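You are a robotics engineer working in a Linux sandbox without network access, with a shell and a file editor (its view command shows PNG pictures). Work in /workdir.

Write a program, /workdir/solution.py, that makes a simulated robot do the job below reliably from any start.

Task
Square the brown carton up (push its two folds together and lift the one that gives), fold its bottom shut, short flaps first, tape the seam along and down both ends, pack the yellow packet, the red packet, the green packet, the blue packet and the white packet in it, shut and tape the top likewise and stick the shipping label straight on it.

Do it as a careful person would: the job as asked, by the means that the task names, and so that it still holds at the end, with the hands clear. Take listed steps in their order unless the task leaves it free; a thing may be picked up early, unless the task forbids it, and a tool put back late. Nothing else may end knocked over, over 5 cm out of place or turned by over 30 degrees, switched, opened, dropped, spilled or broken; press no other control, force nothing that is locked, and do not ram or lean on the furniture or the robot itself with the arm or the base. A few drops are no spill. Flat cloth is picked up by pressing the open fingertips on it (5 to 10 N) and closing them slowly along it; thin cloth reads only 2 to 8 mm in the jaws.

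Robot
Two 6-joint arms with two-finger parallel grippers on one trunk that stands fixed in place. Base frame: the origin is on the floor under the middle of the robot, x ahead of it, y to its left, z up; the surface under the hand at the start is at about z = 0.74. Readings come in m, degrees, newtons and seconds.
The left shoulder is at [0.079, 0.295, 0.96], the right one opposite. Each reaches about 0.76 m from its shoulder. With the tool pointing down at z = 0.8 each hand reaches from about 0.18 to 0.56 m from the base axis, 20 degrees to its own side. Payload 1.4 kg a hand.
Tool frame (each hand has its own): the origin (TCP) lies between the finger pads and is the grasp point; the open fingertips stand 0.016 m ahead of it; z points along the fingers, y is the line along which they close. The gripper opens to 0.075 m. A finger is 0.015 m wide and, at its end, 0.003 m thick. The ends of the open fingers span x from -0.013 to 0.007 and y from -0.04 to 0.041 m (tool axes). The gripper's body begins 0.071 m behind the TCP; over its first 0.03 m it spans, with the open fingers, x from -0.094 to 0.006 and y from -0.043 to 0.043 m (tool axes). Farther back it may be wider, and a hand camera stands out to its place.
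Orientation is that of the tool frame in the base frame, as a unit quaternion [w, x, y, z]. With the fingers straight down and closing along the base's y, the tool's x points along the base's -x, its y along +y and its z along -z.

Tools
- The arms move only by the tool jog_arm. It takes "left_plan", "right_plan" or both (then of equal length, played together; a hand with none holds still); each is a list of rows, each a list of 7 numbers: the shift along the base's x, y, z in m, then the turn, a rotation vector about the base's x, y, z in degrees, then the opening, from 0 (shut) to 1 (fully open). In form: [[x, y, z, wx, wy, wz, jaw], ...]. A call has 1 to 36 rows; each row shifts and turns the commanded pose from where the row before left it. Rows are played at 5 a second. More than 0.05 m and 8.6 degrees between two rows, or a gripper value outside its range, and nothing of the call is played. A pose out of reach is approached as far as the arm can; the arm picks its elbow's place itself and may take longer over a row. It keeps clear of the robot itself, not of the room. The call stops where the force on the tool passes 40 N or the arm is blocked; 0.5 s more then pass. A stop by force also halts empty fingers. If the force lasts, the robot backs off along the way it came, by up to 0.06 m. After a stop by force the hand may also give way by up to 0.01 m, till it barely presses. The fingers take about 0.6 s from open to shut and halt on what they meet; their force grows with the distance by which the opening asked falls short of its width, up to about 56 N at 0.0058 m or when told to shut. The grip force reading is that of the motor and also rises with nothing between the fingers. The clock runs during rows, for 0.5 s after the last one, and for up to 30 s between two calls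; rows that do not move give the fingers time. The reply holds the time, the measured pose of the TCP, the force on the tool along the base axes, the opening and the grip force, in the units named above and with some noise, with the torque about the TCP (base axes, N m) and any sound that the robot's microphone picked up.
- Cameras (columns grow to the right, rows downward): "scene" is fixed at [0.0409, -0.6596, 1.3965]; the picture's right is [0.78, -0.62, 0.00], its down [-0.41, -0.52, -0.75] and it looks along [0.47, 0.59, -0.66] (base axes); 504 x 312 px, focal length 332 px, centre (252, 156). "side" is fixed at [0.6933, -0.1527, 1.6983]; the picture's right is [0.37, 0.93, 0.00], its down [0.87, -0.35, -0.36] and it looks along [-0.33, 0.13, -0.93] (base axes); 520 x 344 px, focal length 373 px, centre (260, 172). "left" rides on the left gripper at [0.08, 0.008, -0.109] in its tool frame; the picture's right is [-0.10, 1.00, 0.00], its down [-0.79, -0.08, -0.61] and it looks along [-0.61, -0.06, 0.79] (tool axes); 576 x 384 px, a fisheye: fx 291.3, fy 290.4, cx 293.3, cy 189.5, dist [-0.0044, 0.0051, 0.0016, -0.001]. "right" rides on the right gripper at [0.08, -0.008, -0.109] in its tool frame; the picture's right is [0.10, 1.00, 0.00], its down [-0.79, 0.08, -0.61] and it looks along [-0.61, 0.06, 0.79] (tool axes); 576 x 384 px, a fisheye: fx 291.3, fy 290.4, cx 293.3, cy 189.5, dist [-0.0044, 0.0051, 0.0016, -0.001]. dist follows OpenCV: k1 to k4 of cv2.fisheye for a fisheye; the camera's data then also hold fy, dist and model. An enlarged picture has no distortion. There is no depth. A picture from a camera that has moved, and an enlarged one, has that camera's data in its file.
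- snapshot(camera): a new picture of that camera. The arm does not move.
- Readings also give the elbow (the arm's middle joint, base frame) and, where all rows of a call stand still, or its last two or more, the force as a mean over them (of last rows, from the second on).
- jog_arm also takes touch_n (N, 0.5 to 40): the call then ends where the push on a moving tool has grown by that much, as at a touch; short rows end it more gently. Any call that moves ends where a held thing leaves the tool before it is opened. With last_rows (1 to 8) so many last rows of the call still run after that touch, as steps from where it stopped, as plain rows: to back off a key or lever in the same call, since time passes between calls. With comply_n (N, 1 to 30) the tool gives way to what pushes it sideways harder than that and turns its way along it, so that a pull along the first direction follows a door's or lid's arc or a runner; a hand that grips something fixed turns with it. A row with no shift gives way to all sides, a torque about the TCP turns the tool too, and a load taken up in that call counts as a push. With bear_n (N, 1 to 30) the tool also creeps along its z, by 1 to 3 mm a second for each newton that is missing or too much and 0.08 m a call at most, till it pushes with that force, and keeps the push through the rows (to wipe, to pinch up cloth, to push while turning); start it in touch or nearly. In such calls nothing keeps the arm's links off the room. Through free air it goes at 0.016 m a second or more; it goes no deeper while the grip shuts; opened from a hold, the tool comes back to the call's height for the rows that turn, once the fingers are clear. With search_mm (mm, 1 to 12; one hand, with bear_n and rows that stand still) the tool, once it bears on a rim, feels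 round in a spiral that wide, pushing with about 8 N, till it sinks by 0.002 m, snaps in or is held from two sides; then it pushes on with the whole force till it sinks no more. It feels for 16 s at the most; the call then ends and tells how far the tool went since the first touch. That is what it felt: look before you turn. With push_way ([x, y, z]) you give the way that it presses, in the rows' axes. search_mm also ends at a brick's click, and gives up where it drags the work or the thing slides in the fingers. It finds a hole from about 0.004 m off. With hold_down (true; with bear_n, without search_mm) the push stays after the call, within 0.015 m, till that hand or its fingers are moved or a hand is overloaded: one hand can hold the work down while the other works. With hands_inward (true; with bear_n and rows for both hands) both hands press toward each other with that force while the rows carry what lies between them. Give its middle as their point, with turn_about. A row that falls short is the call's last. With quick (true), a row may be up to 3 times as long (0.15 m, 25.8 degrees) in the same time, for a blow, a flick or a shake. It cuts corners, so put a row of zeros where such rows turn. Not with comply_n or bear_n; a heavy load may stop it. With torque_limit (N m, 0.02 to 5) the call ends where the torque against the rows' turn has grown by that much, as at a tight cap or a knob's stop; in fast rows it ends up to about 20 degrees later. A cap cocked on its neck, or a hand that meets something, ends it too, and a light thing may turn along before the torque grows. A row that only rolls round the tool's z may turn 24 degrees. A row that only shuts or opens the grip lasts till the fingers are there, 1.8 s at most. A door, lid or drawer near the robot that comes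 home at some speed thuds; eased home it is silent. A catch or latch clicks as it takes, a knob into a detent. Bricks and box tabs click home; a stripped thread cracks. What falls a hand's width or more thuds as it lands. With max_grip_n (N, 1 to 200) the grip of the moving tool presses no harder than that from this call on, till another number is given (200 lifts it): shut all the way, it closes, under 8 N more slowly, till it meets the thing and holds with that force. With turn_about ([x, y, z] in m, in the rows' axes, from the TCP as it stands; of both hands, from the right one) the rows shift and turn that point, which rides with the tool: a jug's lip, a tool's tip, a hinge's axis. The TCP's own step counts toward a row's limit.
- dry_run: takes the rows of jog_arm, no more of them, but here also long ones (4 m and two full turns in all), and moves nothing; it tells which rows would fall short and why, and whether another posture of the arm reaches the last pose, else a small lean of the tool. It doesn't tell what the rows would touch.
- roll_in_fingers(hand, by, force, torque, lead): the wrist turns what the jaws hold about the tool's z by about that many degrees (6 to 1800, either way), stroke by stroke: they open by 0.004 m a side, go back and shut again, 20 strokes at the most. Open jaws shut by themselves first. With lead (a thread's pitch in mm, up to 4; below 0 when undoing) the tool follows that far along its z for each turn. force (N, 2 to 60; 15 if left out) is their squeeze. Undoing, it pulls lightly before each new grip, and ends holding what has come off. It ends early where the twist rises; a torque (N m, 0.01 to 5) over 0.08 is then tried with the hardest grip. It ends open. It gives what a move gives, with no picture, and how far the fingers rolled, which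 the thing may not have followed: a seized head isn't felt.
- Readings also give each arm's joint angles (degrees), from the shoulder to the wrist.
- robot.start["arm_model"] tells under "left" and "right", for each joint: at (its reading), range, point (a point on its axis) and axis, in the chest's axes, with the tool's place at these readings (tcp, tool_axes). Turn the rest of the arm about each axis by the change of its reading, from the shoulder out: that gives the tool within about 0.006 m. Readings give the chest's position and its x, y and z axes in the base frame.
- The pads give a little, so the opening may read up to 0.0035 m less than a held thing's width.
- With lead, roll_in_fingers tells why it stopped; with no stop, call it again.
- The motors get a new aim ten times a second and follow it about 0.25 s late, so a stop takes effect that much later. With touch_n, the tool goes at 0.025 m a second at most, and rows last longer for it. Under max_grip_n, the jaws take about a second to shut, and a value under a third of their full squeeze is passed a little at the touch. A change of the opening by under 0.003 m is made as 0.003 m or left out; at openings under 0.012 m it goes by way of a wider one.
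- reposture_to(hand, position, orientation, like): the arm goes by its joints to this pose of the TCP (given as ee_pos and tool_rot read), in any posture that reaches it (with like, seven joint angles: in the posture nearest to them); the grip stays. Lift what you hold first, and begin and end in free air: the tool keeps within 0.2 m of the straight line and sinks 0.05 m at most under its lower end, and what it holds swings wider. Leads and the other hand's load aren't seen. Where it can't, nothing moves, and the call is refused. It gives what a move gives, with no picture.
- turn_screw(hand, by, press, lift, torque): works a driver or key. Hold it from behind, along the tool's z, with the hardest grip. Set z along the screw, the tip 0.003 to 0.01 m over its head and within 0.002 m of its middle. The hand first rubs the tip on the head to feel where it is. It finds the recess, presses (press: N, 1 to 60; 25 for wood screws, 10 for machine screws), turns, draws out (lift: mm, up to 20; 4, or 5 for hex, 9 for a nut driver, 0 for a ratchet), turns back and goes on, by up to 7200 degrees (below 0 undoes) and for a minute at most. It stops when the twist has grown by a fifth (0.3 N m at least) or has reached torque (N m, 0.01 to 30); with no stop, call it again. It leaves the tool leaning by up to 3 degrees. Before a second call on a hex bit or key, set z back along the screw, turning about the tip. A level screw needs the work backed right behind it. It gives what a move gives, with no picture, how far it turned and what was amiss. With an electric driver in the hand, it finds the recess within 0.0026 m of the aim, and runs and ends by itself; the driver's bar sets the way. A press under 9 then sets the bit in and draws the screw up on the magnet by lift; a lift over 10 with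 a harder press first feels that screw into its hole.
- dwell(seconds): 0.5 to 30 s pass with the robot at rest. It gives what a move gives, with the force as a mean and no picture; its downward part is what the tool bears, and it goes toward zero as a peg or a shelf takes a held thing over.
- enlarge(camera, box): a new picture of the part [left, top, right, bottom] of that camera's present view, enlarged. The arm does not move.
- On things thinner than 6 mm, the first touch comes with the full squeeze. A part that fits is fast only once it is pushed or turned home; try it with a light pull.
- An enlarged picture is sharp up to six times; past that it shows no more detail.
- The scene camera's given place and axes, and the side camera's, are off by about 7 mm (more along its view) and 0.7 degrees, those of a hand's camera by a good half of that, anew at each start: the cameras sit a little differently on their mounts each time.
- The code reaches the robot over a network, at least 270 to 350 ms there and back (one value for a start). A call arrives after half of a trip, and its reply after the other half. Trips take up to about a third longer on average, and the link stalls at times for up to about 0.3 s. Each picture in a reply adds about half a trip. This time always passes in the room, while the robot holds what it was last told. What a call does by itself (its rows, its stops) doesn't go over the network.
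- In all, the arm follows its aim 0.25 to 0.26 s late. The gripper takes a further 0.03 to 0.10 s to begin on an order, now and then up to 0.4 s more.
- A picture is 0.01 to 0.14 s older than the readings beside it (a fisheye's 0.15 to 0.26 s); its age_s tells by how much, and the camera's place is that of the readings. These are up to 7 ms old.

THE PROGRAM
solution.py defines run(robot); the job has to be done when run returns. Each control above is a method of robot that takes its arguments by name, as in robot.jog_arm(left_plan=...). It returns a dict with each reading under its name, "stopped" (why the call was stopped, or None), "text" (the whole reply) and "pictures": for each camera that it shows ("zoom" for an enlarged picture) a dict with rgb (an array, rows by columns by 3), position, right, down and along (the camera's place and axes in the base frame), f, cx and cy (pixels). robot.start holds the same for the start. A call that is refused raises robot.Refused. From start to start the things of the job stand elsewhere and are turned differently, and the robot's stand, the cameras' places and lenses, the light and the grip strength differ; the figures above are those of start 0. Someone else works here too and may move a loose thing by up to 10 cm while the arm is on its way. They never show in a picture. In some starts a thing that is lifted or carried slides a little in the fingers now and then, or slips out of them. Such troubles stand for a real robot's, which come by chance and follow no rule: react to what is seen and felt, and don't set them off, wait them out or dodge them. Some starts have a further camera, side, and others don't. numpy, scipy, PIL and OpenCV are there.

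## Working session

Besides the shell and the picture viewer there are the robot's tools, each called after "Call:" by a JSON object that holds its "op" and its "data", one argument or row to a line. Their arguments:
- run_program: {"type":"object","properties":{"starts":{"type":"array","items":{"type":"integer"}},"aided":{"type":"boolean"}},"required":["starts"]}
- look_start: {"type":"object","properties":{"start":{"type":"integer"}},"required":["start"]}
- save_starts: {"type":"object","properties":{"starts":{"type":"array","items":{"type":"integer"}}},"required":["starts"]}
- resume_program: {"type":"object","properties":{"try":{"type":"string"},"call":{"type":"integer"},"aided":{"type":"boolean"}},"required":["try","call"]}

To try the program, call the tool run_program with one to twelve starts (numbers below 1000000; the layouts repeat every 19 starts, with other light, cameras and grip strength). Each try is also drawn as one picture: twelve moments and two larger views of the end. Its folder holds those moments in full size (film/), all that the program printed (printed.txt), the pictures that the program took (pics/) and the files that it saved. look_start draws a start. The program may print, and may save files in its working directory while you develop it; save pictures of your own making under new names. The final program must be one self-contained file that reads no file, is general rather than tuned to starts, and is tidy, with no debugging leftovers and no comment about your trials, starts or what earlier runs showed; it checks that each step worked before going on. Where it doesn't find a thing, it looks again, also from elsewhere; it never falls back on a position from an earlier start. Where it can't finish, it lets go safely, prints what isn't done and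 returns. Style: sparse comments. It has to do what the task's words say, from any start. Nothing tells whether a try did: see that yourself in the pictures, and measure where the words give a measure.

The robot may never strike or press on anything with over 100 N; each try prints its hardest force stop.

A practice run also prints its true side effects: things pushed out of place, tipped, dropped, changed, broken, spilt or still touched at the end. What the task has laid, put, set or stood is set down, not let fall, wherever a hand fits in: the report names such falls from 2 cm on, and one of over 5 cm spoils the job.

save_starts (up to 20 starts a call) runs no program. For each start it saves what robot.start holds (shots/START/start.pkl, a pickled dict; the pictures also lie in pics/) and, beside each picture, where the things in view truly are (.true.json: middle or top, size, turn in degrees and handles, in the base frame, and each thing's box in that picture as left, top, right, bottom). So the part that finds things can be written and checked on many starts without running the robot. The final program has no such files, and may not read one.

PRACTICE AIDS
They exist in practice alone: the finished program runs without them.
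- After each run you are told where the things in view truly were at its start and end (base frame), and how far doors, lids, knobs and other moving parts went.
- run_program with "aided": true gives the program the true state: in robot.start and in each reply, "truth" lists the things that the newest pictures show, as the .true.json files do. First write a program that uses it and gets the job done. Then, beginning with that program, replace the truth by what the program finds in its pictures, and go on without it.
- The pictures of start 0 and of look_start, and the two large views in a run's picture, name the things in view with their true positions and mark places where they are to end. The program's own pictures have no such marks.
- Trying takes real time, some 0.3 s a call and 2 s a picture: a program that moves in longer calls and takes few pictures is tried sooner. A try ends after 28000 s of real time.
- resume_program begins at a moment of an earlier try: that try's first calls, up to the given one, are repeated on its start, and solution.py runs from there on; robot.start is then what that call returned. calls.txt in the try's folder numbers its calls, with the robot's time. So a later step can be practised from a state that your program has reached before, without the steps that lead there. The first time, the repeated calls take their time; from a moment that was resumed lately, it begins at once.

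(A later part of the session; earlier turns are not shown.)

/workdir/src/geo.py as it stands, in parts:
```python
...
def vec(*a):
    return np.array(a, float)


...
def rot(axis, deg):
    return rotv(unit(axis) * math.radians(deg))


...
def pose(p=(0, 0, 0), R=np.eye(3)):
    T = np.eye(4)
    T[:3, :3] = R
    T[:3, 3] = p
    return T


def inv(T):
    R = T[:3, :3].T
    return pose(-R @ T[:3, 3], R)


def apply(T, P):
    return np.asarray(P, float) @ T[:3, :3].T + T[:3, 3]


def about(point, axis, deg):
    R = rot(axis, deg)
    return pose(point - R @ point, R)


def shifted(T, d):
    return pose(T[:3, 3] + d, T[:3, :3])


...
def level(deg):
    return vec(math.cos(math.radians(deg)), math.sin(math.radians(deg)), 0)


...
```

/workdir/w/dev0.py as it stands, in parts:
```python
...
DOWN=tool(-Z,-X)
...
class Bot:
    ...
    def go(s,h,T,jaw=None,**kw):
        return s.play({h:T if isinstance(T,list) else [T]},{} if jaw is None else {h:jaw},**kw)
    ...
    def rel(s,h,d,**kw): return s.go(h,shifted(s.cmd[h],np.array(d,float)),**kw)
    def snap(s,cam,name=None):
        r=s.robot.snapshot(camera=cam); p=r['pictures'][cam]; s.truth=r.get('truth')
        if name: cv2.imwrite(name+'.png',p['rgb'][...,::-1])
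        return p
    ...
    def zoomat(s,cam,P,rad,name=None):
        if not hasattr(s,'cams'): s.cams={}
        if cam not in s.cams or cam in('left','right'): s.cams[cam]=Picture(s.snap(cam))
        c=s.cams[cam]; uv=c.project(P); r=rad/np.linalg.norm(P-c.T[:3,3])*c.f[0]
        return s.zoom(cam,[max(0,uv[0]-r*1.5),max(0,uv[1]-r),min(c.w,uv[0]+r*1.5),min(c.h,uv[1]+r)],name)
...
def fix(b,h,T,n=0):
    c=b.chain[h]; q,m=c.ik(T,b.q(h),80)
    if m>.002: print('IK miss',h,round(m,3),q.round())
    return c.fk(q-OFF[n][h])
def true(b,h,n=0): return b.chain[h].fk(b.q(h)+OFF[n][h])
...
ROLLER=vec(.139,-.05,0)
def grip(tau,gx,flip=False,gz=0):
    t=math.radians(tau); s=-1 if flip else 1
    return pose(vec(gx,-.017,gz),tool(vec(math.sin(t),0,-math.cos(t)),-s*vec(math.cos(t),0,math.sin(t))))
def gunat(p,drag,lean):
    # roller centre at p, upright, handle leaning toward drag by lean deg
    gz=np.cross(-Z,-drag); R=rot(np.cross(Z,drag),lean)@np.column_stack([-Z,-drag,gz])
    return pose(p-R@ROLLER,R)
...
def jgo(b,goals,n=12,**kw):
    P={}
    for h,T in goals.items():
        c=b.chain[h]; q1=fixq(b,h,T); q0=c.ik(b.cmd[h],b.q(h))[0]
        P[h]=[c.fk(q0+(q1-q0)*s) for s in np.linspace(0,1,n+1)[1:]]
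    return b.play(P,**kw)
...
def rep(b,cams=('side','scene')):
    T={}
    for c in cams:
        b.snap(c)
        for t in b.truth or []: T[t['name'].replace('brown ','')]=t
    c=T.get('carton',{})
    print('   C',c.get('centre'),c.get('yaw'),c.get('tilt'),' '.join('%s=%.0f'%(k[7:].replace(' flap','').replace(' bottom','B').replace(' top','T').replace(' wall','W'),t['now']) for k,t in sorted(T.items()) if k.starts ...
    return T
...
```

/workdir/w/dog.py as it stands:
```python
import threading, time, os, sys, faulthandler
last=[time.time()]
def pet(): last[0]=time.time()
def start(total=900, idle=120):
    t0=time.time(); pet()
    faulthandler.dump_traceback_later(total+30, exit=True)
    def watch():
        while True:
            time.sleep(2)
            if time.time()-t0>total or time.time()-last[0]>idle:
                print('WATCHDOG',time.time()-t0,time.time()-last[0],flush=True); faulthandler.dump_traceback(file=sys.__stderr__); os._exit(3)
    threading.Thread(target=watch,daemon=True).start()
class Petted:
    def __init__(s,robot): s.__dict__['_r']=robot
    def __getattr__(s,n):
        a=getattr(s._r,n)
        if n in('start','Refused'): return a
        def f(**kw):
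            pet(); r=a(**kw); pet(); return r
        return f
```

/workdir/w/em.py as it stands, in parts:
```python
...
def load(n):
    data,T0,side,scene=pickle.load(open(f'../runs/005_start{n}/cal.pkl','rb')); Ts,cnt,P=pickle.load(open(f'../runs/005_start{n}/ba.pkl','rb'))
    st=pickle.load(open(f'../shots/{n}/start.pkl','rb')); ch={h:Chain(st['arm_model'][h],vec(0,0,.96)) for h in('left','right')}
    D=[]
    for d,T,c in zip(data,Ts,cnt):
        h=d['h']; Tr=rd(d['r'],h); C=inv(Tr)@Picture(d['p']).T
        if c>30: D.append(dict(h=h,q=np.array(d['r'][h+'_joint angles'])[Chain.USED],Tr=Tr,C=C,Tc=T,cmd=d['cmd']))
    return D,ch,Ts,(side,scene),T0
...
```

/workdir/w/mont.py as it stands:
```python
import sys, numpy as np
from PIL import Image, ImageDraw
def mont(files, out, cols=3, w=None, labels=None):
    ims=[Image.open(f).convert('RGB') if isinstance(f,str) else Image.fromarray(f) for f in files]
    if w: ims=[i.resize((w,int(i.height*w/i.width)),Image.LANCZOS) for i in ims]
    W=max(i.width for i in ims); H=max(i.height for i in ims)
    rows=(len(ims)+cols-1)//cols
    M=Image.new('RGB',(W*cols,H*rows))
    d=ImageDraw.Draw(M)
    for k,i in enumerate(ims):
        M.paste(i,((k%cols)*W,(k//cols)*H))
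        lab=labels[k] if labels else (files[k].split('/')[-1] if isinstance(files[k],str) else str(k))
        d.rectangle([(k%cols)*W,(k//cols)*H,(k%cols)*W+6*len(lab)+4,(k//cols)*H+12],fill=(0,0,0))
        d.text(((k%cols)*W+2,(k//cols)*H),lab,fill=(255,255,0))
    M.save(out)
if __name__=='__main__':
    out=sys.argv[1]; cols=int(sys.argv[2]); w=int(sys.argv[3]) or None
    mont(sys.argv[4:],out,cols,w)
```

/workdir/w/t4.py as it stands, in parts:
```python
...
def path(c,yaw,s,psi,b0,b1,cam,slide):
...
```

View /workdir/start0/pics/000_side.png

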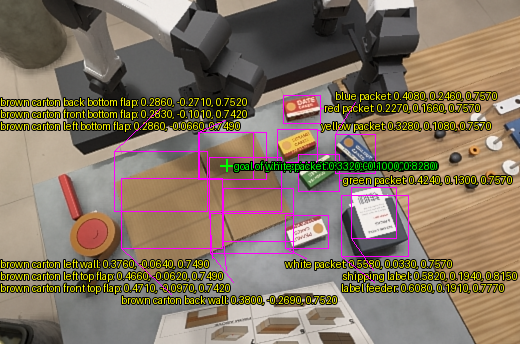

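```bash
cd /workdir; ls runs/01[2-6]_start0/*.png runs/00[1-8]_start*/*.png | head -80; python3 -c "
import json
d=json.load(open('shots/0/pics/000_side.true.json'))
for k,v in d.items():
    if k!='things': print(k,v)
for t in d['things']:
    t.pop('box',None); print(t)
" | cut -c1-330; cat runs/013_start0/solution.py
```

```text
runs/002_start0/film.png
runs/003_start0/film.png
runs/004_start2/gun.png
runs/004_start2/sheet.png
runs/004_start2/sheet2.png
runs/004_start2/sheet3.png
runs/005_start0/film.png
runs/005_start1/film.png
runs/005_start17/film.png
runs/005_start8/film.png
runs/006_start0/film.png
runs/007_start0/a0.png
runs/007_start0/a1.png
runs/007_start0/a2.png
runs/007_start0/a3.png
runs/007_start0/a4.png
runs/007_start0/a5.png
runs/007_start0/film.png
runs/008_start0/a0.png
runs/008_start0/a1.png
runs/008_start0/a2.png
runs/008_start0/a3.png
runs/008_start0/a4.png
runs/008_start0/a5.png
runs/008_start0/film.png
runs/012_start0/film.png
runs/012_start0/g0.png
runs/012_start0/g0f.png
runs/012_start0/g1.png
runs/012_start0/g1f.png
runs/012_start0/g2.png
runs/012_start0/g2f.png
runs/012_start0/g3.png
runs/012_start0/g3f.png
runs/012_start0/g4.png
runs/012_start0/g4f.png
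runs/012_start0/g5.png
runs/012_start0/g5f.png
runs/013_start0/a0.png
runs/013_start0/a1.png
runs/013_start0/a2.png
runs/013_start0/a3.png
runs/013_start0/a4.png
runs/013_start0/a5.png
runs/013_start0/film.png
runs/014_start0/a0.png
runs/014_start0/a1.png
runs/014_start0/a2.png
runs/014_start0/a3.png
runs/014_start0/a4.png
runs/014_start0/a5.png
runs/014_start0/film.png
runs/015_start0/a0.png
runs/015_start0/a1.png
runs/015_start0/a2.png
runs/015_start0/a3.png
runs/015_start0/a4.png
runs/015_start0/a5.png
runs/015_start0/film.png
runs/016_start0/a0.png
runs/016_start0/a1.png
runs/016_start0/a2.png
runs/016_start0/a3.png
runs/016_start0/a4.png
runs/016_start0/a5.png
runs/016_start0/film.png
time_s 0.0
{'name': 'brown carton', 'centre': [0.377, -0.099, 0.742], 'size': [0.24, 0.101, 0.004], 'yaw': -89.0, 'tilt': 0, 'foot_top_z': [0.74, 0.743]}
{'name': 'yellow packet', 'centre': [0.328, 0.108, 0.757], 'size': [0.095, 0.05, 0.034], 'yaw': 93.0, 'tilt': 0, 'foot_top_z': [0.74, 0.774]}
{'name': 'brown carton inside', 'top': [0.332, -0.1, 0.828], 'size': [0.228, 0.158], 'yaw': -89.0}
{'name': 'red packet', 'centre': [0.227, 0.166, 0.757], 'size': [0.095, 0.05, 0.034], 'yaw': 83.0, 'tilt': 0, 'foot_top_z': [0.74, 0.774]}
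{'name': 'green packet', 'centre': [0.424, 0.13, 0.757], 'size': [0.095, 0.05, 0.034], 'yaw': -78.0, 'tilt': 0, 'foot_top_z': [0.74, 0.774]}
{'name': 'blue packet', 'centre': [0.408, 0.246, 0.757], 'size': [0.095, 0.05, 0.034], 'yaw': 23.0, 'tilt': 0, 'foot_top_z': [0.74, 0.774]}
{'name': 'white packet', 'centre': [0.558, 0.033, 0.757], 'size': [0.095, 0.05, 0.034], 'yaw': -92.0, 'tilt': 0, 'foot_top_z': [0.74, 0.774]}
{'name': 'shipping label', 'centre': [0.582, 0.194, 0.815], 'size': [0.076, 0.114, 0.0], 'yaw': -97.0, 'tilt': 0, 'foot_top_z': [0.814, 0.816]}
{'name': 'brown carton left bottom flap', 'centre': [0.286, -0.066, 0.749], 'handles': [[0.252, -0.094, 0.75]], 'moves': 'turns', 'axis': [0.02, -1.0, 0.03], 'pivot': [0.329, -0.065, 0.749], 'now': 0.0, 'shut_open': [90.0, 0.0]}
{'name': 'brown carton front bottom flap', 'centre': [0.283, -0.101, 0.742], 'handles': [[0.248, -0.063, 0.742]], 'moves': 'turns', 'axis': [-0.02, 1.0, 0.0], 'pivot': [0.326, -0.1, 0.742], 'now': 0.0, 'shut_open': [90.0, 0.0]}
{'name': 'brown carton left wall', 'centre': [0.376, -0.064, 0.749], 'moves': 'turns', 'axis': [-1.0, -0.02, 0.0], 'pivot': [0.378, -0.149, 0.75], 'now': 2.0, 'shut_open': [90.0, 0.0]}
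{'name': 'brown carton back bottom flap', 'centre': [0.286, -0.271, 0.752], 'handles': [[0.253, -0.311, 0.752]], 'moves': 'turns', 'axis': [0.02, -1.0, 0.0], 'pivot': [0.33, -0.27, 0.752], 'now': 0.0, 'shut_open': [90.0, 0.0]}
{'name': 'brown carton left top flap', 'centre': [0.466, -0.062, 0.749], 'handles': [[0.501, -0.062, 0.749]], 'moves': 'turns', 'axis': [-0.02, 1.0, -0.03], 'pivot': [0.423, -0.063, 0.749], 'now': 0.0, 'shut_open': [90.0, 0.0]}
{'name': 'label feeder', 'centre': [0.608, 0.191, 0.777], 'size': [0.12, 0.118, 0.075], 'yaw': -97.0, 'tilt': 0, 'foot_top_z': [0.74, 0.815]}
{'name': 'brown carton front top flap', 'centre': [0.471, -0.097, 0.742], 'handles': [[0.506, -0.097, 0.742]], 'moves': 'turns', 'axis': [0.02, -1.0, 0.0], 'pivot': [0.428, -0.098, 0.742], 'now': 0.0, 'shut_open': [90.0, 0.0]}
{'name': 'brown carton back wall', 'centre': [0.38, -0.269, 0.752], 'moves': 'turns', 'axis': [-1.0, -0.02, 0.0], 'pivot': [0.383, -0.389, 0.75], 'now': 178.0, 'shut_open': [90.0, 0.0]}
import sys; sys.path.insert(0,'/workdir/w')
from dev0 import *
def run(robot):
    sys.stdout=open('log.txt','w',buffering=1)
    b=Bot(robot,400)
    G=pose(vec(.34,-.472,.769),rot(Z,5)); g=grip(30,-.052,gz=-.004)
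    F=lambda T:fix(b,'right',T)
    def gun(n=None):
        for c in ('left','side','scene'):
            b.snap(c)
            for t in b.truth or []:
                if 'gun' in t['name']: print('   ',c,t); return
    b.go('right',F(shifted(G@g,Z*.15)),.6)
    b.go('right',F(shifted(G@g,Z*.03)),step=.02); b.go('right',F(G@g),step=.008,hold=2)
    b.go('right',b.cmd['right'],0,hold=5); b.zoomat('scene',G[:3,3],.15,'a0')
    b.go('right',F(shifted(G@g,Z*.03)),step=.005,hold=3); b.zoomat('scene',G[:3,3],.15,'a1'); gun()
    b.go('right',F(shifted(G@g,Z*.2)),step=.02,hold=3); gun(); b.zoomat('scene',G[:3,3]+Z*.15,.2,'a2')
    P=vec(.48,-.2,.764)
    b.go('right',F(gunat(P+Z*.08,-X,35)@g),step=.02,turn=5,hold=3); gun(); b.zoomat('scene',P+Z*.15,.2,'a3'); b.zoomat('side',P+Z*.1,.2,'a4')
    Rl=tool(vec(0,-.3,-.9),vec(-.5,1,0))
    b.go('left',fix(b,'left',tip(vec(.40,.0,.80),Rl)),0)
    b.go('left',fix(b,'left',tip(vec(.40,-.01,.735),Rl)),0,step=.008); gun()
    b.snap('left','a5')
```

```bash
cd /workdir; python3 w/mont.py /tmp/m.png 3 520 runs/012_start0/g[0-2].png runs/013_start0/a3.png runs/013_start0/a4.png runs/014_start0/a1.png runs/004_start2/sheet.png runs/004_start2/sheet2.png runs/004_start2/sheet3.png; grep -h gun runs/013_start0/log.txt | head -3; grep -il "tape\|gun" shots/*/pics/*.true.json | head -3
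```

```text
    left {'name': 'red tape gun', 'centre': [0.333, -0.468, 0.792], 'size': [0.307, 0.125, 0.058], 'yaw': 4.0, 'tilt': 2, 'foot_top_z': [0.758, 0.826], 'handles': [[0.241, -0.492, 0.795]]}
    left {'name': 'red tape gun', 'centre': [0.335, -0.472, 0.962], 'size': [0.307, 0.125, 0.058], 'yaw': 4.0, 'tilt': 2, 'foot_top_z': [0.927, 0.996], 'handles': [[0.243, -0.497, 0.965]]}
    left {'name': 'red tape gun', 'centre': [0.438, -0.208, 0.969], 'size': [0.307, 0.125, 0.058], 'yaw': -8.0, 'tilt': 86, 'foot_top_z': [0.804, 1.135], 'handles': [[0.375, -0.201, 1.04]]}
shots/2/pics/000_left.true.json
shots/2/pics/000_right.true.json
shots/2/pics/000_scene.true.json
```

View /tmp/m.png

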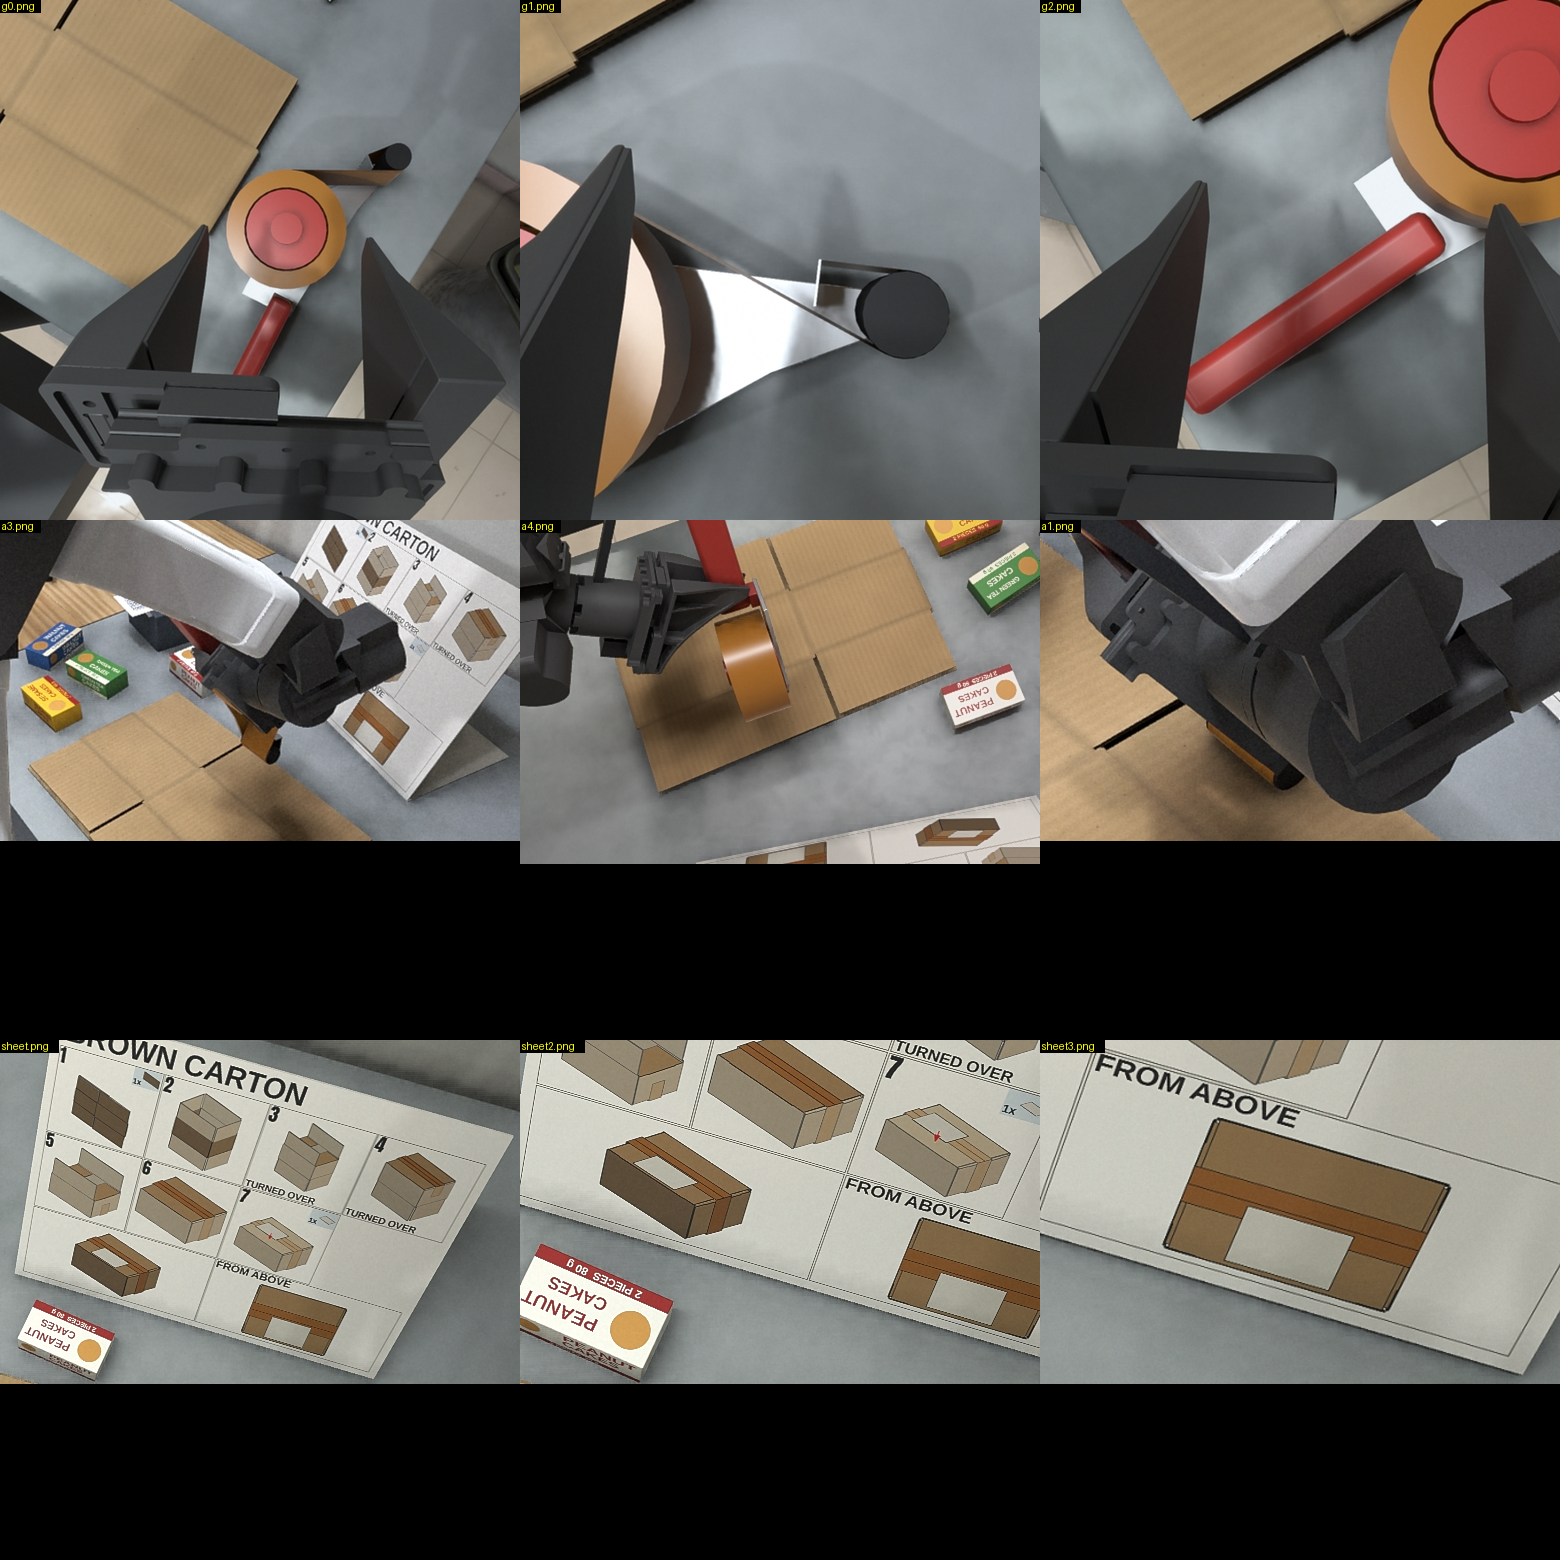

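```bash
cd /workdir; cat >> w/dev0.py <<'E'
def gunrep(b,cams=('left','side','scene','right')):
    for c in cams:
        b.snap(c)
        for t in b.truth or []:
            if 'gun' in t['name']: t.pop('box',None); print('   G',c,t['centre'],t['yaw'],t['tilt'],t['foot_top_z'],t.get('handles')); return t
def settle(b,h,T,n=2,**kw):
    # T true pose wanted; returns the correction (cmd = C applied to fix(T))
    for _ in range(n):
        A=true(b,h); dp=T[:3,3]-A[:3,3]; dR=T[:3,:3]@A[:3,:3].T
        b.go(h,pose(b.cmd[h][:3,3]+dp,dR@b.cmd[h][:3,:3]),hold=1,**kw)
    F=fix(b,h,T); return b.cmd[h][:3,3]-F[:3,3], b.cmd[h][:3,:3]@F[:3,:3].T
E
cat > solution.py <<'E'
import sys; sys.path.insert(0,'/workdir/w')
from dev0 import *
def run(robot):
    sys.stdout=open('log.txt','w',buffering=1)
    b=Bot(robot,600,'046_start0')
    c=vec(.402,-.2145,.929); u=level(-84); v=np.cross(Z,u)
    b.rel('left',Z*.006)
    F=lambda T:fix(b,'right',T)
    G=pose(vec(.34,-.472,.769),rot(Z,5)); g=grip(0,-.045,gz=-.004); gf=grip(5,-.042,True,gz=-.007)
    G2=about(apply(G,vec(.035,.009,0)),Z,35)@G
    b.go('right',F(pose(vec(.33,-.46,1.0),DOWN)),.7)
    b.go('right',F(shifted(G@g,Z*.06)),step=.03); b.go('right',F(G@g),step=.01,hold=1); gunrep(b)
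    b.go('right',b.cmd['right'],0,hold=4,max_grip_n=200)
    b.go('right',[F(shifted(G@g,Z*.02)),F(shifted(G2@g,Z*.02)),F(shifted(G2@g,Z*.004))],step=.01,turn=5,hold=1); gunrep(b)
    b.go('right',b.cmd['right'],.7,hold=3)
    b.go('right',F(shifted(G2@g,Z*.10)),step=.03); t=gunrep(b)
    if t: G2=pose(vec(*t['centre']),rot(Z,t['yaw']))
    jgo(b,{'right':shifted(G2@gf,Z*.10)},n=24)
    b.go('right',F(shifted(G2@gf,Z*.04)),step=.03); b.go('right',F(shifted(G2@gf,Z*.002)),step=.01,hold=1); b.snap('right','a0')
    b.go('right',b.cmd['right'],0,hold=4); gunrep(b)
    b.go('right',F(shifted(G2@gf,Z*.05)),step=.01); gunrep(b); b.snap('right','a1')
    b.go('right',F(shifted(G2@gf,Z*.2)),step=.02)
    T=gunat(c+u*.20+Z*.0,-u,0)@gf
    jgo(b,{'right':T},n=20,turn=6); gunrep(b); rep(b)
    settle(b,'right',T); gunrep(b); print(apply(true(b,'right')@inv(gf),np.array([[0,0,0],ROLLER,[-.089,-.017,0]])))
    b.snap('right','a2'); b.snap('side','a3'); b.snap('scene','a4'); b.snap('left','a5')
E
cd w; python3 fake0.py 0; grep -i "miss\|reach" /tmp/fk/log.txt | head; grep "^t" /tmp/fk/log.txt | cut -c1-140
```

```text
t1 l p[ 0.391 -0.125  0.939] e[-0.  0. -0.] er0.0 F[0 0 0] o0.0750 g0 q[ 50  51  42  62  74 -31]
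t4 r p[ 0.332 -0.463  1.001] e[ 0. -0.  0.] er0.0 F[0 0 0] o0.0525 g0 q[-26  18  79  83  91 -30]
t7 r p[ 0.299 -0.497  0.826] e[-0.  0. -0.] er0.0 F[0 0 0] o0.0525 g0 q[-33  23 113  43  91 -42]
t9 r p[ 0.299 -0.497  0.766] e[-0.  0.  0.] er0.0 F[0 0 0] o0.0525 g0 q[-33  32 117  31  91 -42]
t11 r p[ 0.299 -0.497  0.766] e[-0.  0.  0.] er0.0 F[0 0 0] o0.0000 g0 q[-33  32 117  31  91 -42]
t14 r p[ 0.333 -0.534  0.771] e[-0.  0.  0.] er0.0 F[0 0 0] o0.0000 g0 q[-33  36 109  35  91 -77]
t16 r p[ 0.333 -0.534  0.771] e[-0.  0.  0.] er0.0 F[0 0 0] o0.0525 g0 q[-33  36 109  35  91 -77]
t17 r p[ 0.333 -0.534  0.867] e[-0.  0. -0.] er0.0 F[0 0 0] o0.0525 g0 q[-33  25 101  54  91 -77]
t29 r p[ 0.331 -0.529  0.862] e[-0. -0. -0.] er0.0 F[0 0 0] o0.0525 g0 q[-49  22 106  51  86  88]
t30 r p[ 0.332 -0.529  0.802] e[-0.  0. -0.] er0.0 F[0 0 0] o0.0525 g0 q[-49  29 112  39  86  88]
t32 r p[ 0.332 -0.529  0.764] e[-0.  0.  0.] er0.0 F[0 0 0] o0.0525 g0 q[-49  35 114  31  86  88]
t34 r p[ 0.332 -0.529  0.764] e[-0.  0.  0.] er0.0 F[0 0 0] o0.0000 g0 q[-49  35 114  31  86  88]
t35 r p[ 0.332 -0.529  0.812] e[-0.  0.  0.] er0.0 F[0 0 0] o0.0000 g0 q[-49  28 111  41  86  88]
t38 r p[ 0.331 -0.528  0.962] e[-0.  0. -0.] er0.0 F[0 0 0] o0.0000 g0 q[-49  17  90  73  86  88]
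t47 r p[ 0.435 -0.447  1.112] e[-0.  0.  0.] er0.0 F[0 0 0] o0.0000 g0 q[-37 -17 129 -15  48  -7]
t49 r p[ 0.435 -0.447  1.112] e[-0.  0. -0.] er0.0 F[0 0 0] o0.0000 g0 q[-37 -17 129 -15  48  -8]
t50 r p[ 0.435 -0.447  1.112] e[ 0. -0. -0.] er0.0 F[0 0 0] o0.0000 g0 q[-37 -17 129 -15  48  -8]
```

Call:
{"op": "resume_program", "data": {
  "try": "046_start0",
  "call": 208,
  "aided": true
}}

```text
start 0: the program ran to its end; ended at 377 s after 34 calls; force stops 0; side effects: ct carton back bottom is still touched; ct carton front bottom is still touched; ct gun is still touched; picture: runs/047_start0/film.png
truly, at the start (base frame, m): brown carton middle [0.377, -0.099, 0.742], turned -89.0 degrees; yellow packet middle [0.328, 0.108, 0.757], turned 93.0 degrees; brown carton inside top [0.332, -0.1, 0.828], turned -89.0 degrees; red packet middle [0.227, 0.166, 0.757], turned 83.0 degrees; green packet middle [0.424, 0.13, 0.757], turned -78.0 degrees; blue packet middle [0.408, 0.246, 0.757], turned 23.0 degrees; white packet middle [0.558, 0.033, 0.757], turned -92.0 degrees; shipping label middle [0.582, 0.194, 0.815], turned -97.0 degrees; brown carton left bottom flap middle [0.286, -0.066, 0.749], turned to 0.0 degrees (shut 90.0, open 0.0); brown carton front bottom flap middle [0.283, -0.101, 0.742], turned to 0.0 degrees (shut 90.0, open 0.0); brown carton left wall middle [0.376, -0.064, 0.749], turned to 2.0 degrees (shut 90.0, open 0.0); brown carton back bottom flap middle [0.286, -0.271, 0.752], turned to 0.0 degrees (shut 90.0, open 0.0); brown carton left top flap middle [0.466, -0.062, 0.749], turned to 0.0 degrees (shut 90.0, open 0.0); label feeder middle [0.608, 0.191, 0.777], turned -97.0 degrees; brown carton front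 top flap middle [0.471, -0.097, 0.742], turned to 0.0 degrees (shut 90.0, open 0.0); brown carton back wall middle [0.38, -0.269, 0.752], turned to 178.0 degrees (shut 90.0, open 0.0)
truly, at the end (base frame, m): brown carton middle [0.317, -0.226, 0.876], turned -84.0 degrees; yellow packet middle [0.328, 0.108, 0.757], turned 93.0 degrees; brown carton inside top [0.404, -0.217, 0.921], turned -84.0 degrees; red packet middle [0.227, 0.166, 0.757], turned 83.0 degrees; green packet middle [0.424, 0.13, 0.757], turned -78.0 degrees; blue packet middle [0.408, 0.246, 0.757], turned 23.0 degrees; white packet middle [0.558, 0.033, 0.757], turned -92.0 degrees; shipping label middle [0.582, 0.194, 0.815], turned -97.0 degrees; brown carton left bottom flap middle [0.394, -0.141, 0.923], turned to 90.0 degrees (shut 90.0, open 0.0); red tape gun middle [0.433, -0.463, 1.071], turned 176.0 degrees; brown carton left wall middle [0.391, -0.098, 0.876], turned to 88.3 degrees (shut 90.0, open 0.0); brown carton front bottom flap middle [0.36, -0.221, 0.927], turned to 90.3 degrees (shut 90.0, open 0.0); brown carton back bottom flap middle [0.448, -0.217, 0.929], turned to 87.3 degrees (shut 90.0, open 0.0); brown carton back wall middle [0.491, -0.212, 0.876], turned to 91.7 degrees (shut 90.0, open 0.0); brown carton left top flap middle [0.391, -0.099, 0.787], turned to 1.2 degrees (shut 90.0, open 0.0); brown carton right bottom flap middle [0.414, -0.297, 0.923], turned to 90.0 degrees (shut 90.0, open 0.0)
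truly, parts that move: brown carton left bottom flap turns from 90 (shut) to 0 (open) degrees: 0 at the start, 0 to 90 on the way, 90 at the end; brown carton front bottom flap turns from 90 (shut) to 0 (open) degrees: 0 at the start, 0 to 90.3 on the way, 90.3 at the end; brown carton left wall turns from 90 (shut) to 0 (open) degrees: 2 at the start, 2 to 89.9 on the way, 88.3 at the end; brown carton back bottom flap turns from 90 (shut) to 0 (open) degrees: 0 at the start, -0.7 to 88.7 on the way, 87.3 at the end; brown carton left top flap turns from 90 (shut) to 0 (open) degrees: 0 at the start, 0 to 1.2 on the way, 1.2 at the end; brown carton front top flap turns from 90 (shut) to 0 (open) degrees: 0 at the start, 0 to 0 on the way, 0 at the end; brown carton back wall turns from 90 (shut) to 0 (open) degrees: 178 at the start, 90.1 to 178 on the way, 91.7 at the end; brown carton right bottom flap turns from 90 (shut) to 0 (open) degrees: 89.7 at the start, 89.7 to 90 on the way, 90 at the end
```

```bash
cd /workdir; D=$(./last); echo $D; cut -c1-170 $D/log.txt; python3 w/mont.py /tmp/m.png 3 520 $D/a?.png; tail -1 $D/calls.txt
```

```text
/workdir/runs/047_start0
t317 l p[ 0.393 -0.126  0.95 ] e[ 2. -0. 11.] er1.4 F[-4.6  7.4  9.2] o0.0750 g0 q[ 50  50  41  63  75 -31]
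t320 r p[ 0.336 -0.461  1.   ] e[ 4.  2. -1.] er1.7 F[ 6.4 -3.6  2.9] o0.0521 g0 q[-26  19  78  83  91 -28]
t322 r p[ 0.297 -0.493  0.827] e[-2.  3.  1.] er1.3 F[1.1 0.  1.4] o0.0521 g0 q[-33  24 112  44  91 -41]
t325 r p[ 0.284 -0.488  0.773] e[-15.   9.   7.] er3.8 F[-5.2  0.6 17.6] o0.0521 g0 q[-33  31 117  35  92 -42]
   G left [0.338, -0.474, 0.769] 5.0 0 [0.74, 0.798] [[0.246, -0.5, 0.769]]
t328 r p[ 0.292 -0.493  0.771] e[-7.  3.  4.] er1.7 F[-0.9 -3.2 12.9] o0.0218 g56 q[-33  31 117  33  92 -41]
t331 r p[ 0.332 -0.534  0.772] e[-2.  1.  1.] er0.9 F[-0.7 -0.7  1.3] o0.0218 g56 q[-33  35 109  36  92 -76]
   G left [0.364, -0.481, 0.77] 40.0 1 [0.738, 0.801] [[0.303, -0.554, 0.769]]
t333 r p[ 0.334 -0.535  0.772] e[ 1. -1.  1.] er0.8 F[-3.5 -0.6  3.7] o0.0527 g0 q[-33  36 109  35  92 -76]
t335 r p[ 0.336 -0.535  0.866] e[ 3. -1. -1.] er1.4 F[ 1.  -0.9 -3.2] o0.0527 g0 q[-33  24 102  52  92 -76]
   G left [0.364, -0.481, 0.769] 39.0 0 [0.74, 0.798] [[0.303, -0.554, 0.769]]
t347 r p[ 0.34  -0.516  0.86 ] e[-1.  4. -2.] er1.4 F[ 4.2 -3.3 -0.6] o0.0527 g0 q[-46  22 106  51  87  90]
t348 r p[ 0.34  -0.515  0.804] e[-2.  5.  2.] er1.1 F[ 0.1 -0.5  2.4] o0.0527 g0 q[-46  28 112  40  86  91]
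t350 r p[ 0.341 -0.518  0.765] e[-1.  2.  1.] er0.5 F[-0.8  0.5  3.9] o0.0527 g0 q[-47  34 114  31  86  91]
t353 r p[ 0.342 -0.519  0.765] e[-0.  1.  1.] er0.2 F[-4.1  4.1  3.3] o0.0218 g56 q[-47  34 114  31  86  91]
   G left [0.364, -0.481, 0.769] 39.0 0 [0.74, 0.798] [[0.303, -0.553, 0.769]]
t355 r p[ 0.34  -0.522  0.806] e[-2. -2. -6.] er1.5 F[-0.4 -0.9 -8.6] o0.0218 g56 q[-47  28 112  39  88  91]
   G left [0.36, -0.483, 0.808] 40.0 2 [0.775, 0.841] [[0.299, -0.556, 0.81]]
t359 r p[ 0.342 -0.526  0.956] e[ 0. -6. -5.] er1.7 F[ 0.2 -0.8 -6.8] o0.0218 g56 q[-47  18  90  71  88  91]
t369 r p[ 0.432 -0.444  1.092] e[ -3.   3. -20.] er6.3 F[ 4.6 -4.5 -0.5] o0.0218 g56 q[-36 -16 129 -11  49  -6]
   G left [0.424, -0.46, 1.05] 145.0 84 [0.889, 1.21] [[0.434, -0.45, 1.144]]
   C [0.317, -0.226, 0.876] -84.0 90 backB=87 backW=92 frontB=90 leftB=90 leftW=88 rightB=90
t372 r p[ 0.436 -0.446  1.111] e[ -3.   3. -22.] er6.2 F[ 2.4 -2.1 -5.7] o0.0218 g56 q[-37 -17 129 -16  48  -8]
t374 r p[ 0.436 -0.447  1.114] e[ -1.   4. -20.] er5.6 F[-2.5  2.8 -7.9] o0.0218 g56 q[-37 -17 128 -16  48  -8]
   G left [0.432, -0.463, 1.071] 175.0 88 [0.916, 1.226] [[0.434, -0.446, 1.164]]
[[ 0.4294 -0.4636  1.0696]
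 [ 0.425  -0.4148  0.9302]
 [ 0.427  -0.4462  1.1584]]
242 376.2 s snapshot
```

View /tmp/m.png

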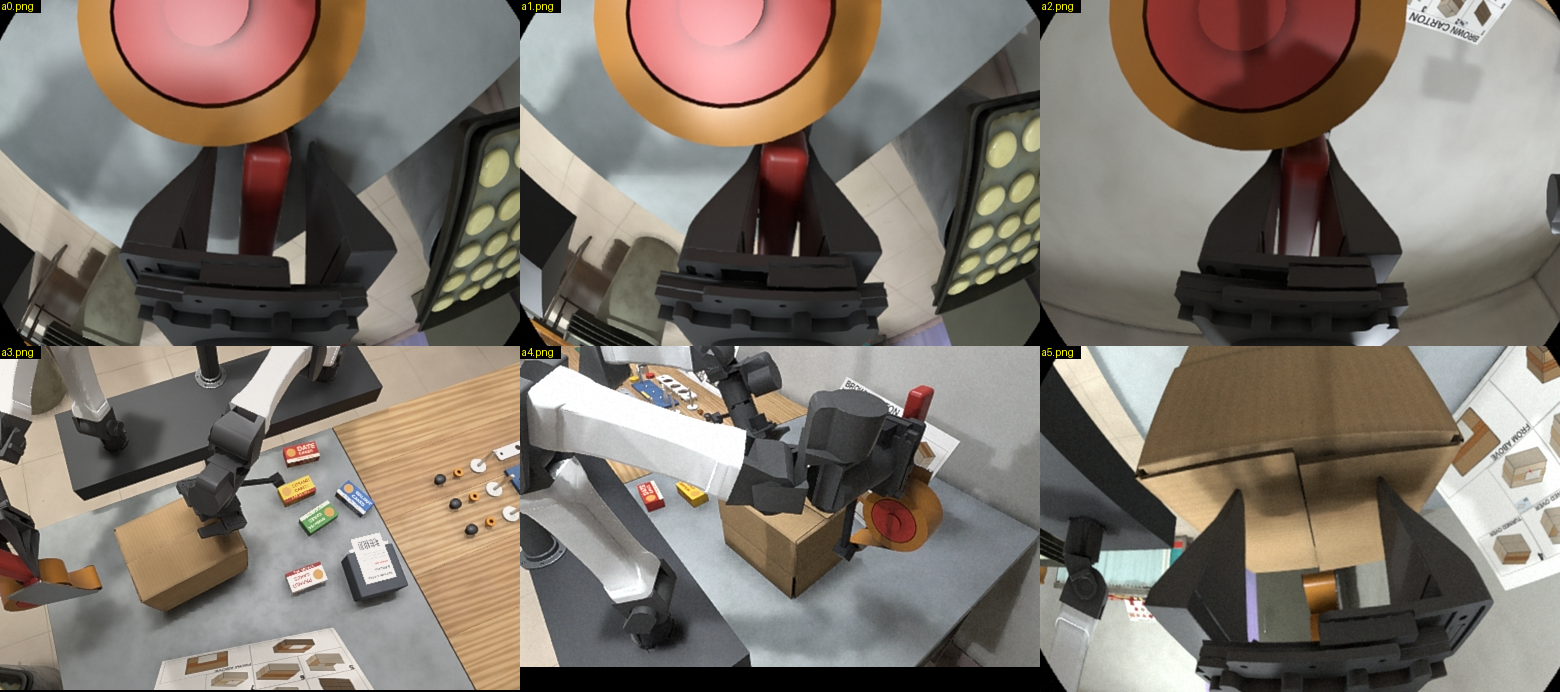

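```bash
cd /workdir
cat > solution.py <<'E'
import sys; sys.path.insert(0,'/workdir/w')
from dev0 import *
def run(robot):
    sys.stdout=open('log.txt','w',buffering=1)
    b=Bot(robot,600,'047_start0')
    c=vec(.404,-.217,.929); u=level(-84); v=np.cross(Z,u)
    gf=grip(5,-.042,True,gz=-.007)
    F=fix(b,'right',gunat(vec(.402,-.2145,.929)+u*.2,-u,0)@gf); dp=b.cmd['right'][:3,3]-F[:3,3]; dR=b.cmd['right'][:3,:3]@F[:3,:3].T
    def K(a,h,l):
        F=fix(b,'right',gunat(c+u*a+Z*h-v*.005,-u,l)@gf); return pose(F[:3,3]+dp,dR@F[:3,:3])
    def st(n=None):
        T=true(b,'right')@inv(gf); p=apply(T,ROLLER)-c
        print('   roller',np.round([p@u,p@v,p[2]],4),'lean %.1f'%math.degrees(math.asin(T[:3,0]@u)),'tq',b.r['right_wrist_torque'],'Fl',b.F('left')); gunrep(b); rep(b)
        if n: b.zoomat('scene',c+u*.08,.13,n)
    b.go('right',[K(.17,-.05,0)],step=.015); st()
    b.go('right',[K(.14,-.05,0)],step=.006); st()
    b.go('right',[K(.122,-.05,0)],step=.006,hold=3); st('a0')
    b.go('right',[K(.122,-.025,0)],step=.006); st('a1')
    b.go('right',[K(.124,.0,0),K(.122,.008,2),K(.11,.008,5)],step=.006); st('a2')
    b.go('right',[K(.06,.008,10)],step=.008); st('a3')
    b.go('right',[K(.0,.008,10)],step=.008); st('a4'); b.zoomat('side',c,.2,'a5')
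    print([t['name'] for t in b.truth])
E
cd w; python3 fake0.py 0; grep -i "miss\|reach" /tmp/fk/log.txt | head
```

```text
Traceback (most recent call last):
  File "/workdir/w/fake0.py", line 37, in <module>
    import solution; solution.run(Fake(int(sys.argv[1]) if len(sys.argv)>1 else 0))
                     ~~~~~~~~~~~~^^^^^^^^^^^^^^^^^^^^^^^^^^^^^^^^^^^^^^^^^^^^^^^^^^
  File "/workdir/solution.py", line 22, in run
    print([t['name'] for t in b.truth])
                              ^^^^^^^
TypeError: 'NoneType' object is not iterable
```

Call:
{"op": "resume_program", "data": {
  "try": "047_start0",
  "call": 242,
  "aided": true
}}

```text
start 0: the program ran to its end; ended at 408 s after 36 calls; force stops 0; side effects: ct carton back bottom is still touched; ct carton front bottom is still touched; ct gun is still touched; picture: runs/048_start0/film.png
truly, at the start (base frame, m): brown carton middle [0.377, -0.099, 0.742], turned -89.0 degrees; yellow packet middle [0.328, 0.108, 0.757], turned 93.0 degrees; brown carton inside top [0.332, -0.1, 0.828], turned -89.0 degrees; red packet middle [0.227, 0.166, 0.757], turned 83.0 degrees; green packet middle [0.424, 0.13, 0.757], turned -78.0 degrees; blue packet middle [0.408, 0.246, 0.757], turned 23.0 degrees; white packet middle [0.558, 0.033, 0.757], turned -92.0 degrees; shipping label middle [0.582, 0.194, 0.815], turned -97.0 degrees; brown carton left bottom flap middle [0.286, -0.066, 0.749], turned to 0.0 degrees (shut 90.0, open 0.0); brown carton front bottom flap middle [0.283, -0.101, 0.742], turned to 0.0 degrees (shut 90.0, open 0.0); brown carton left wall middle [0.376, -0.064, 0.749], turned to 2.0 degrees (shut 90.0, open 0.0); brown carton back bottom flap middle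 [0.286, -0.271, 0.752], turned to 0.0 degrees (shut 90.0, open 0.0); brown carton left top flap middle [0.466, -0.062, 0.749], turned to 0.0 degrees (shut 90.0, open 0.0); label feeder middle [0.608, 0.191, 0.777], turned -97.0 degrees; brown carton front top flap middle [0.471, -0.097, 0.742], turned to 0.0 degrees (shut 90.0, open 0.0); brown carton back wall middle [0.38, -0.269, 0.752], turned to 178.0 degrees (shut 90.0, open 0.0)
truly, at the end (base frame, m): brown carton middle [0.317, -0.226, 0.876], turned -84.0 degrees; yellow packet middle [0.328, 0.108, 0.757], turned 93.0 degrees; brown carton inside top [0.404, -0.217, 0.921], turned -84.0 degrees; red packet middle [0.227, 0.166, 0.757], turned 83.0 degrees; green packet middle [0.424, 0.13, 0.757], turned -78.0 degrees; blue packet middle [0.408, 0.246, 0.757], turned 23.0 degrees; white packet middle [0.558, 0.033, 0.757], turned -92.0 degrees; shipping label middle [0.582, 0.194, 0.815], turned -97.0 degrees; brown carton left bottom flap middle [0.394, -0.141, 0.923], turned to 90.0 degrees (shut 90.0, open 0.0); red tape gun middle [0.406, -0.249, 1.094], turned -87.0 degrees; brown carton left wall middle [0.391, -0.098, 0.876], turned to 88.3 degrees (shut 90.0, open 0.0); brown carton front bottom flap middle [0.36, -0.222, 0.927], turned to 90.3 degrees (shut 90.0, open 0.0); brown carton back bottom flap middle [0.448, -0.217, 0.929], turned to 87.7 degrees (shut 90.0, open 0.0); brown carton back wall middle [0.49, -0.212, 0.876], turned to 91.7 degrees (shut 90.0, open 0.0); brown carton left top flap middle [0.391, -0.099, 0.787], turned to 1.2 degrees (shut 90.0, open 0.0); brown carton right bottom flap middle [0.414, -0.297, 0.923], turned to 90.0 degrees (shut 90.0, open 0.0)
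truly, parts that move: brown carton left bottom flap turns from 90 (shut) to 0 (open) degrees: 0 at the start, 0 to 90 on the way, 90 at the end; brown carton front bottom flap turns from 90 (shut) to 0 (open) degrees: 0 at the start, 0 to 90.3 on the way, 90.3 at the end; brown carton left wall turns from 90 (shut) to 0 (open) degrees: 2 at the start, 2 to 88.3 on the way, 88.3 at the end; brown carton back bottom flap turns from 90 (shut) to 0 (open) degrees: 0 at the start, 0 to 88.7 on the way, 87.7 at the end; brown carton left top flap turns from 90 (shut) to 0 (open) degrees: 0 at the start, 0 to 1.2 on the way, 1.2 at the end; brown carton front top flap turns from 90 (shut) to 0 (open) degrees: 0 at the start, 0 to 0 on the way, 0 at the end; brown carton back wall turns from 90 (shut) to 0 (open) degrees: 178 at the start, 91.7 to 178 on the way, 91.7 at the end; brown carton right bottom flap turns from 90 (shut) to 0 (open) degrees: 90 at the start, 89.8 to 90 on the way, 90 at the end
```

```bash
cd /workdir; D=$(./last); echo $D; cut -c1-170 $D/log.txt; python3 w/mont.py /tmp/m.png 3 520 $D/a?.png; tail -1 $D/calls.txt
```

```text
/workdir/runs/048_start0
t378 r p[ 0.428 -0.418  1.063] e[ -4.   5. -21.] er6.4 F[ 4.  -5.3 -2.1] o0.0218 g56 q[-33 -19 141 -25  51  -8]
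   roller [ 0.1686 -0.0082 -0.0489] lean 0.1 tq [0.17, 0.05, 0.06] Fl [-1.3  5.1 10.7]
   G left [0.423, -0.436, 1.021] -180.0 88 [0.866, 1.176] [[0.426, -0.419, 1.115]]
   C [0.317, -0.226, 0.876] -84.0 90 backB=87 backW=92 frontB=90 leftB=90 leftW=88 rightB=90
t381 r p[ 0.426 -0.391  1.069] e[ -2.   3. -15.] er4.1 F[ 5.5 -4.5 -1.8] o0.0218 g56 q[-27 -24 144 -26  56  -8]
   roller [ 0.1467 -0.002  -0.0442] lean 1.9 tq [0.06, -0.12, 0.06] Fl [ 0.1  4.1 10.3]
   G left [0.423, -0.409, 1.026] -136.0 88 [0.87, 1.181] [[0.423, -0.39, 1.119]]
   C [0.317, -0.226, 0.876] -84.0 90 backB=87 backW=92 frontB=90 leftB=90 leftW=88 rightB=90
t385 r p[ 0.426 -0.376  1.071] e[ -0.   0. -13.] er3.0 F[ 6.5 -4.9 -3.7] o0.0218 g56 q[-23 -26 146 -26  61  -8]
   roller [ 0.1371  0.0006 -0.0436] lean 3.5 tq [-0.07, -0.16, 0.04] Fl [-1.   4.4 11.2]
   G left [0.423, -0.397, 1.029] -106.0 89 [0.872, 1.186] [[0.423, -0.374, 1.122]]
   C [0.317, -0.226, 0.876] -84.0 90 backB=87 backW=92 frontB=90 leftB=90 leftW=88 rightB=90
t390 r p[ 0.426 -0.376  1.093] e[ -0.   0. -16.] er3.2 F[ 0.7 -2.1 -9.9] o0.0218 g56 q[-23 -28 141 -19  62  -9]
   roller [ 0.1366 -0.     -0.0218] lean 3.5 tq [-0.12, -0.19, 0.01] Fl [-0.3  4.5 11.1]
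   G left [0.422, -0.397, 1.051] -111.0 88 [0.893, 1.208] [[0.422, -0.374, 1.143]]
   C [0.317, -0.226, 0.876] -84.0 90 backB=87 backW=92 frontB=90 leftB=90 leftW=88 rightB=90
t395 r p[ 0.423 -0.344  1.132] e[  0.   5. -12.] er3.9 F[ 4.2 -2.1  0.5] o0.0218 g56 q[-15 -32 135  -9  69 -11]
   roller [0.1153 0.0016 0.0162] lean 6.8 tq [0.17, -0.13, 0.05] Fl [-0.5  4.1 10.4]
   G left [0.42, -0.365, 1.091] -93.0 89 [0.931, 1.251] [[0.419, -0.338, 1.182]]
   C [0.317, -0.226, 0.876] -84.0 90 backB=88 backW=92 frontB=90 leftB=90 leftW=88 rightB=90
t400 r p[ 0.414 -0.279  1.133] e[ -1.   4. -12.] er3.3 F[ 3.3 -0.9 -2.8] o0.0218 g55 q[  5 -36 136  -8  89 -16]
   roller [0.0684 0.0018 0.017 ] lean 12.7 tq [0.18, -0.17, 0.02] Fl [-0.8  3.6 11.1]
   G left [0.413, -0.305, 1.094] -88.0 89 [0.93, 1.258] [[0.411, -0.268, 1.181]]
   C [0.317, -0.226, 0.876] -84.0 90 backB=87 backW=92 frontB=90 leftB=90 leftW=88 rightB=90
t405 r p[ 0.407 -0.222  1.132] e[ -2.   2. -14.] er2.7 F[-0.8 -2.2 -4.2] o0.0218 g56 q[ 22 -34 136  -9 106 -16]
   roller [0.0168 0.0002 0.0159] lean 14.5 tq [0.09, 0.02, 0.11] Fl [0.1 4.1 9.9]
   G left [0.406, -0.249, 1.094] -87.0 89 [0.929, 1.259] [[0.403, -0.208, 1.18]]
   C [0.317, -0.226, 0.876] -84.0 90 backB=88 backW=92 frontB=90 leftB=90 leftW=88 rightB=90
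['brown carton', 'yellow packet', 'brown carton inside', 'red packet', 'green packet', 'blue packet', 'white packet', 'shipping label', 'brown carton left bottom flap', '
278 407.6 s enlarge
```

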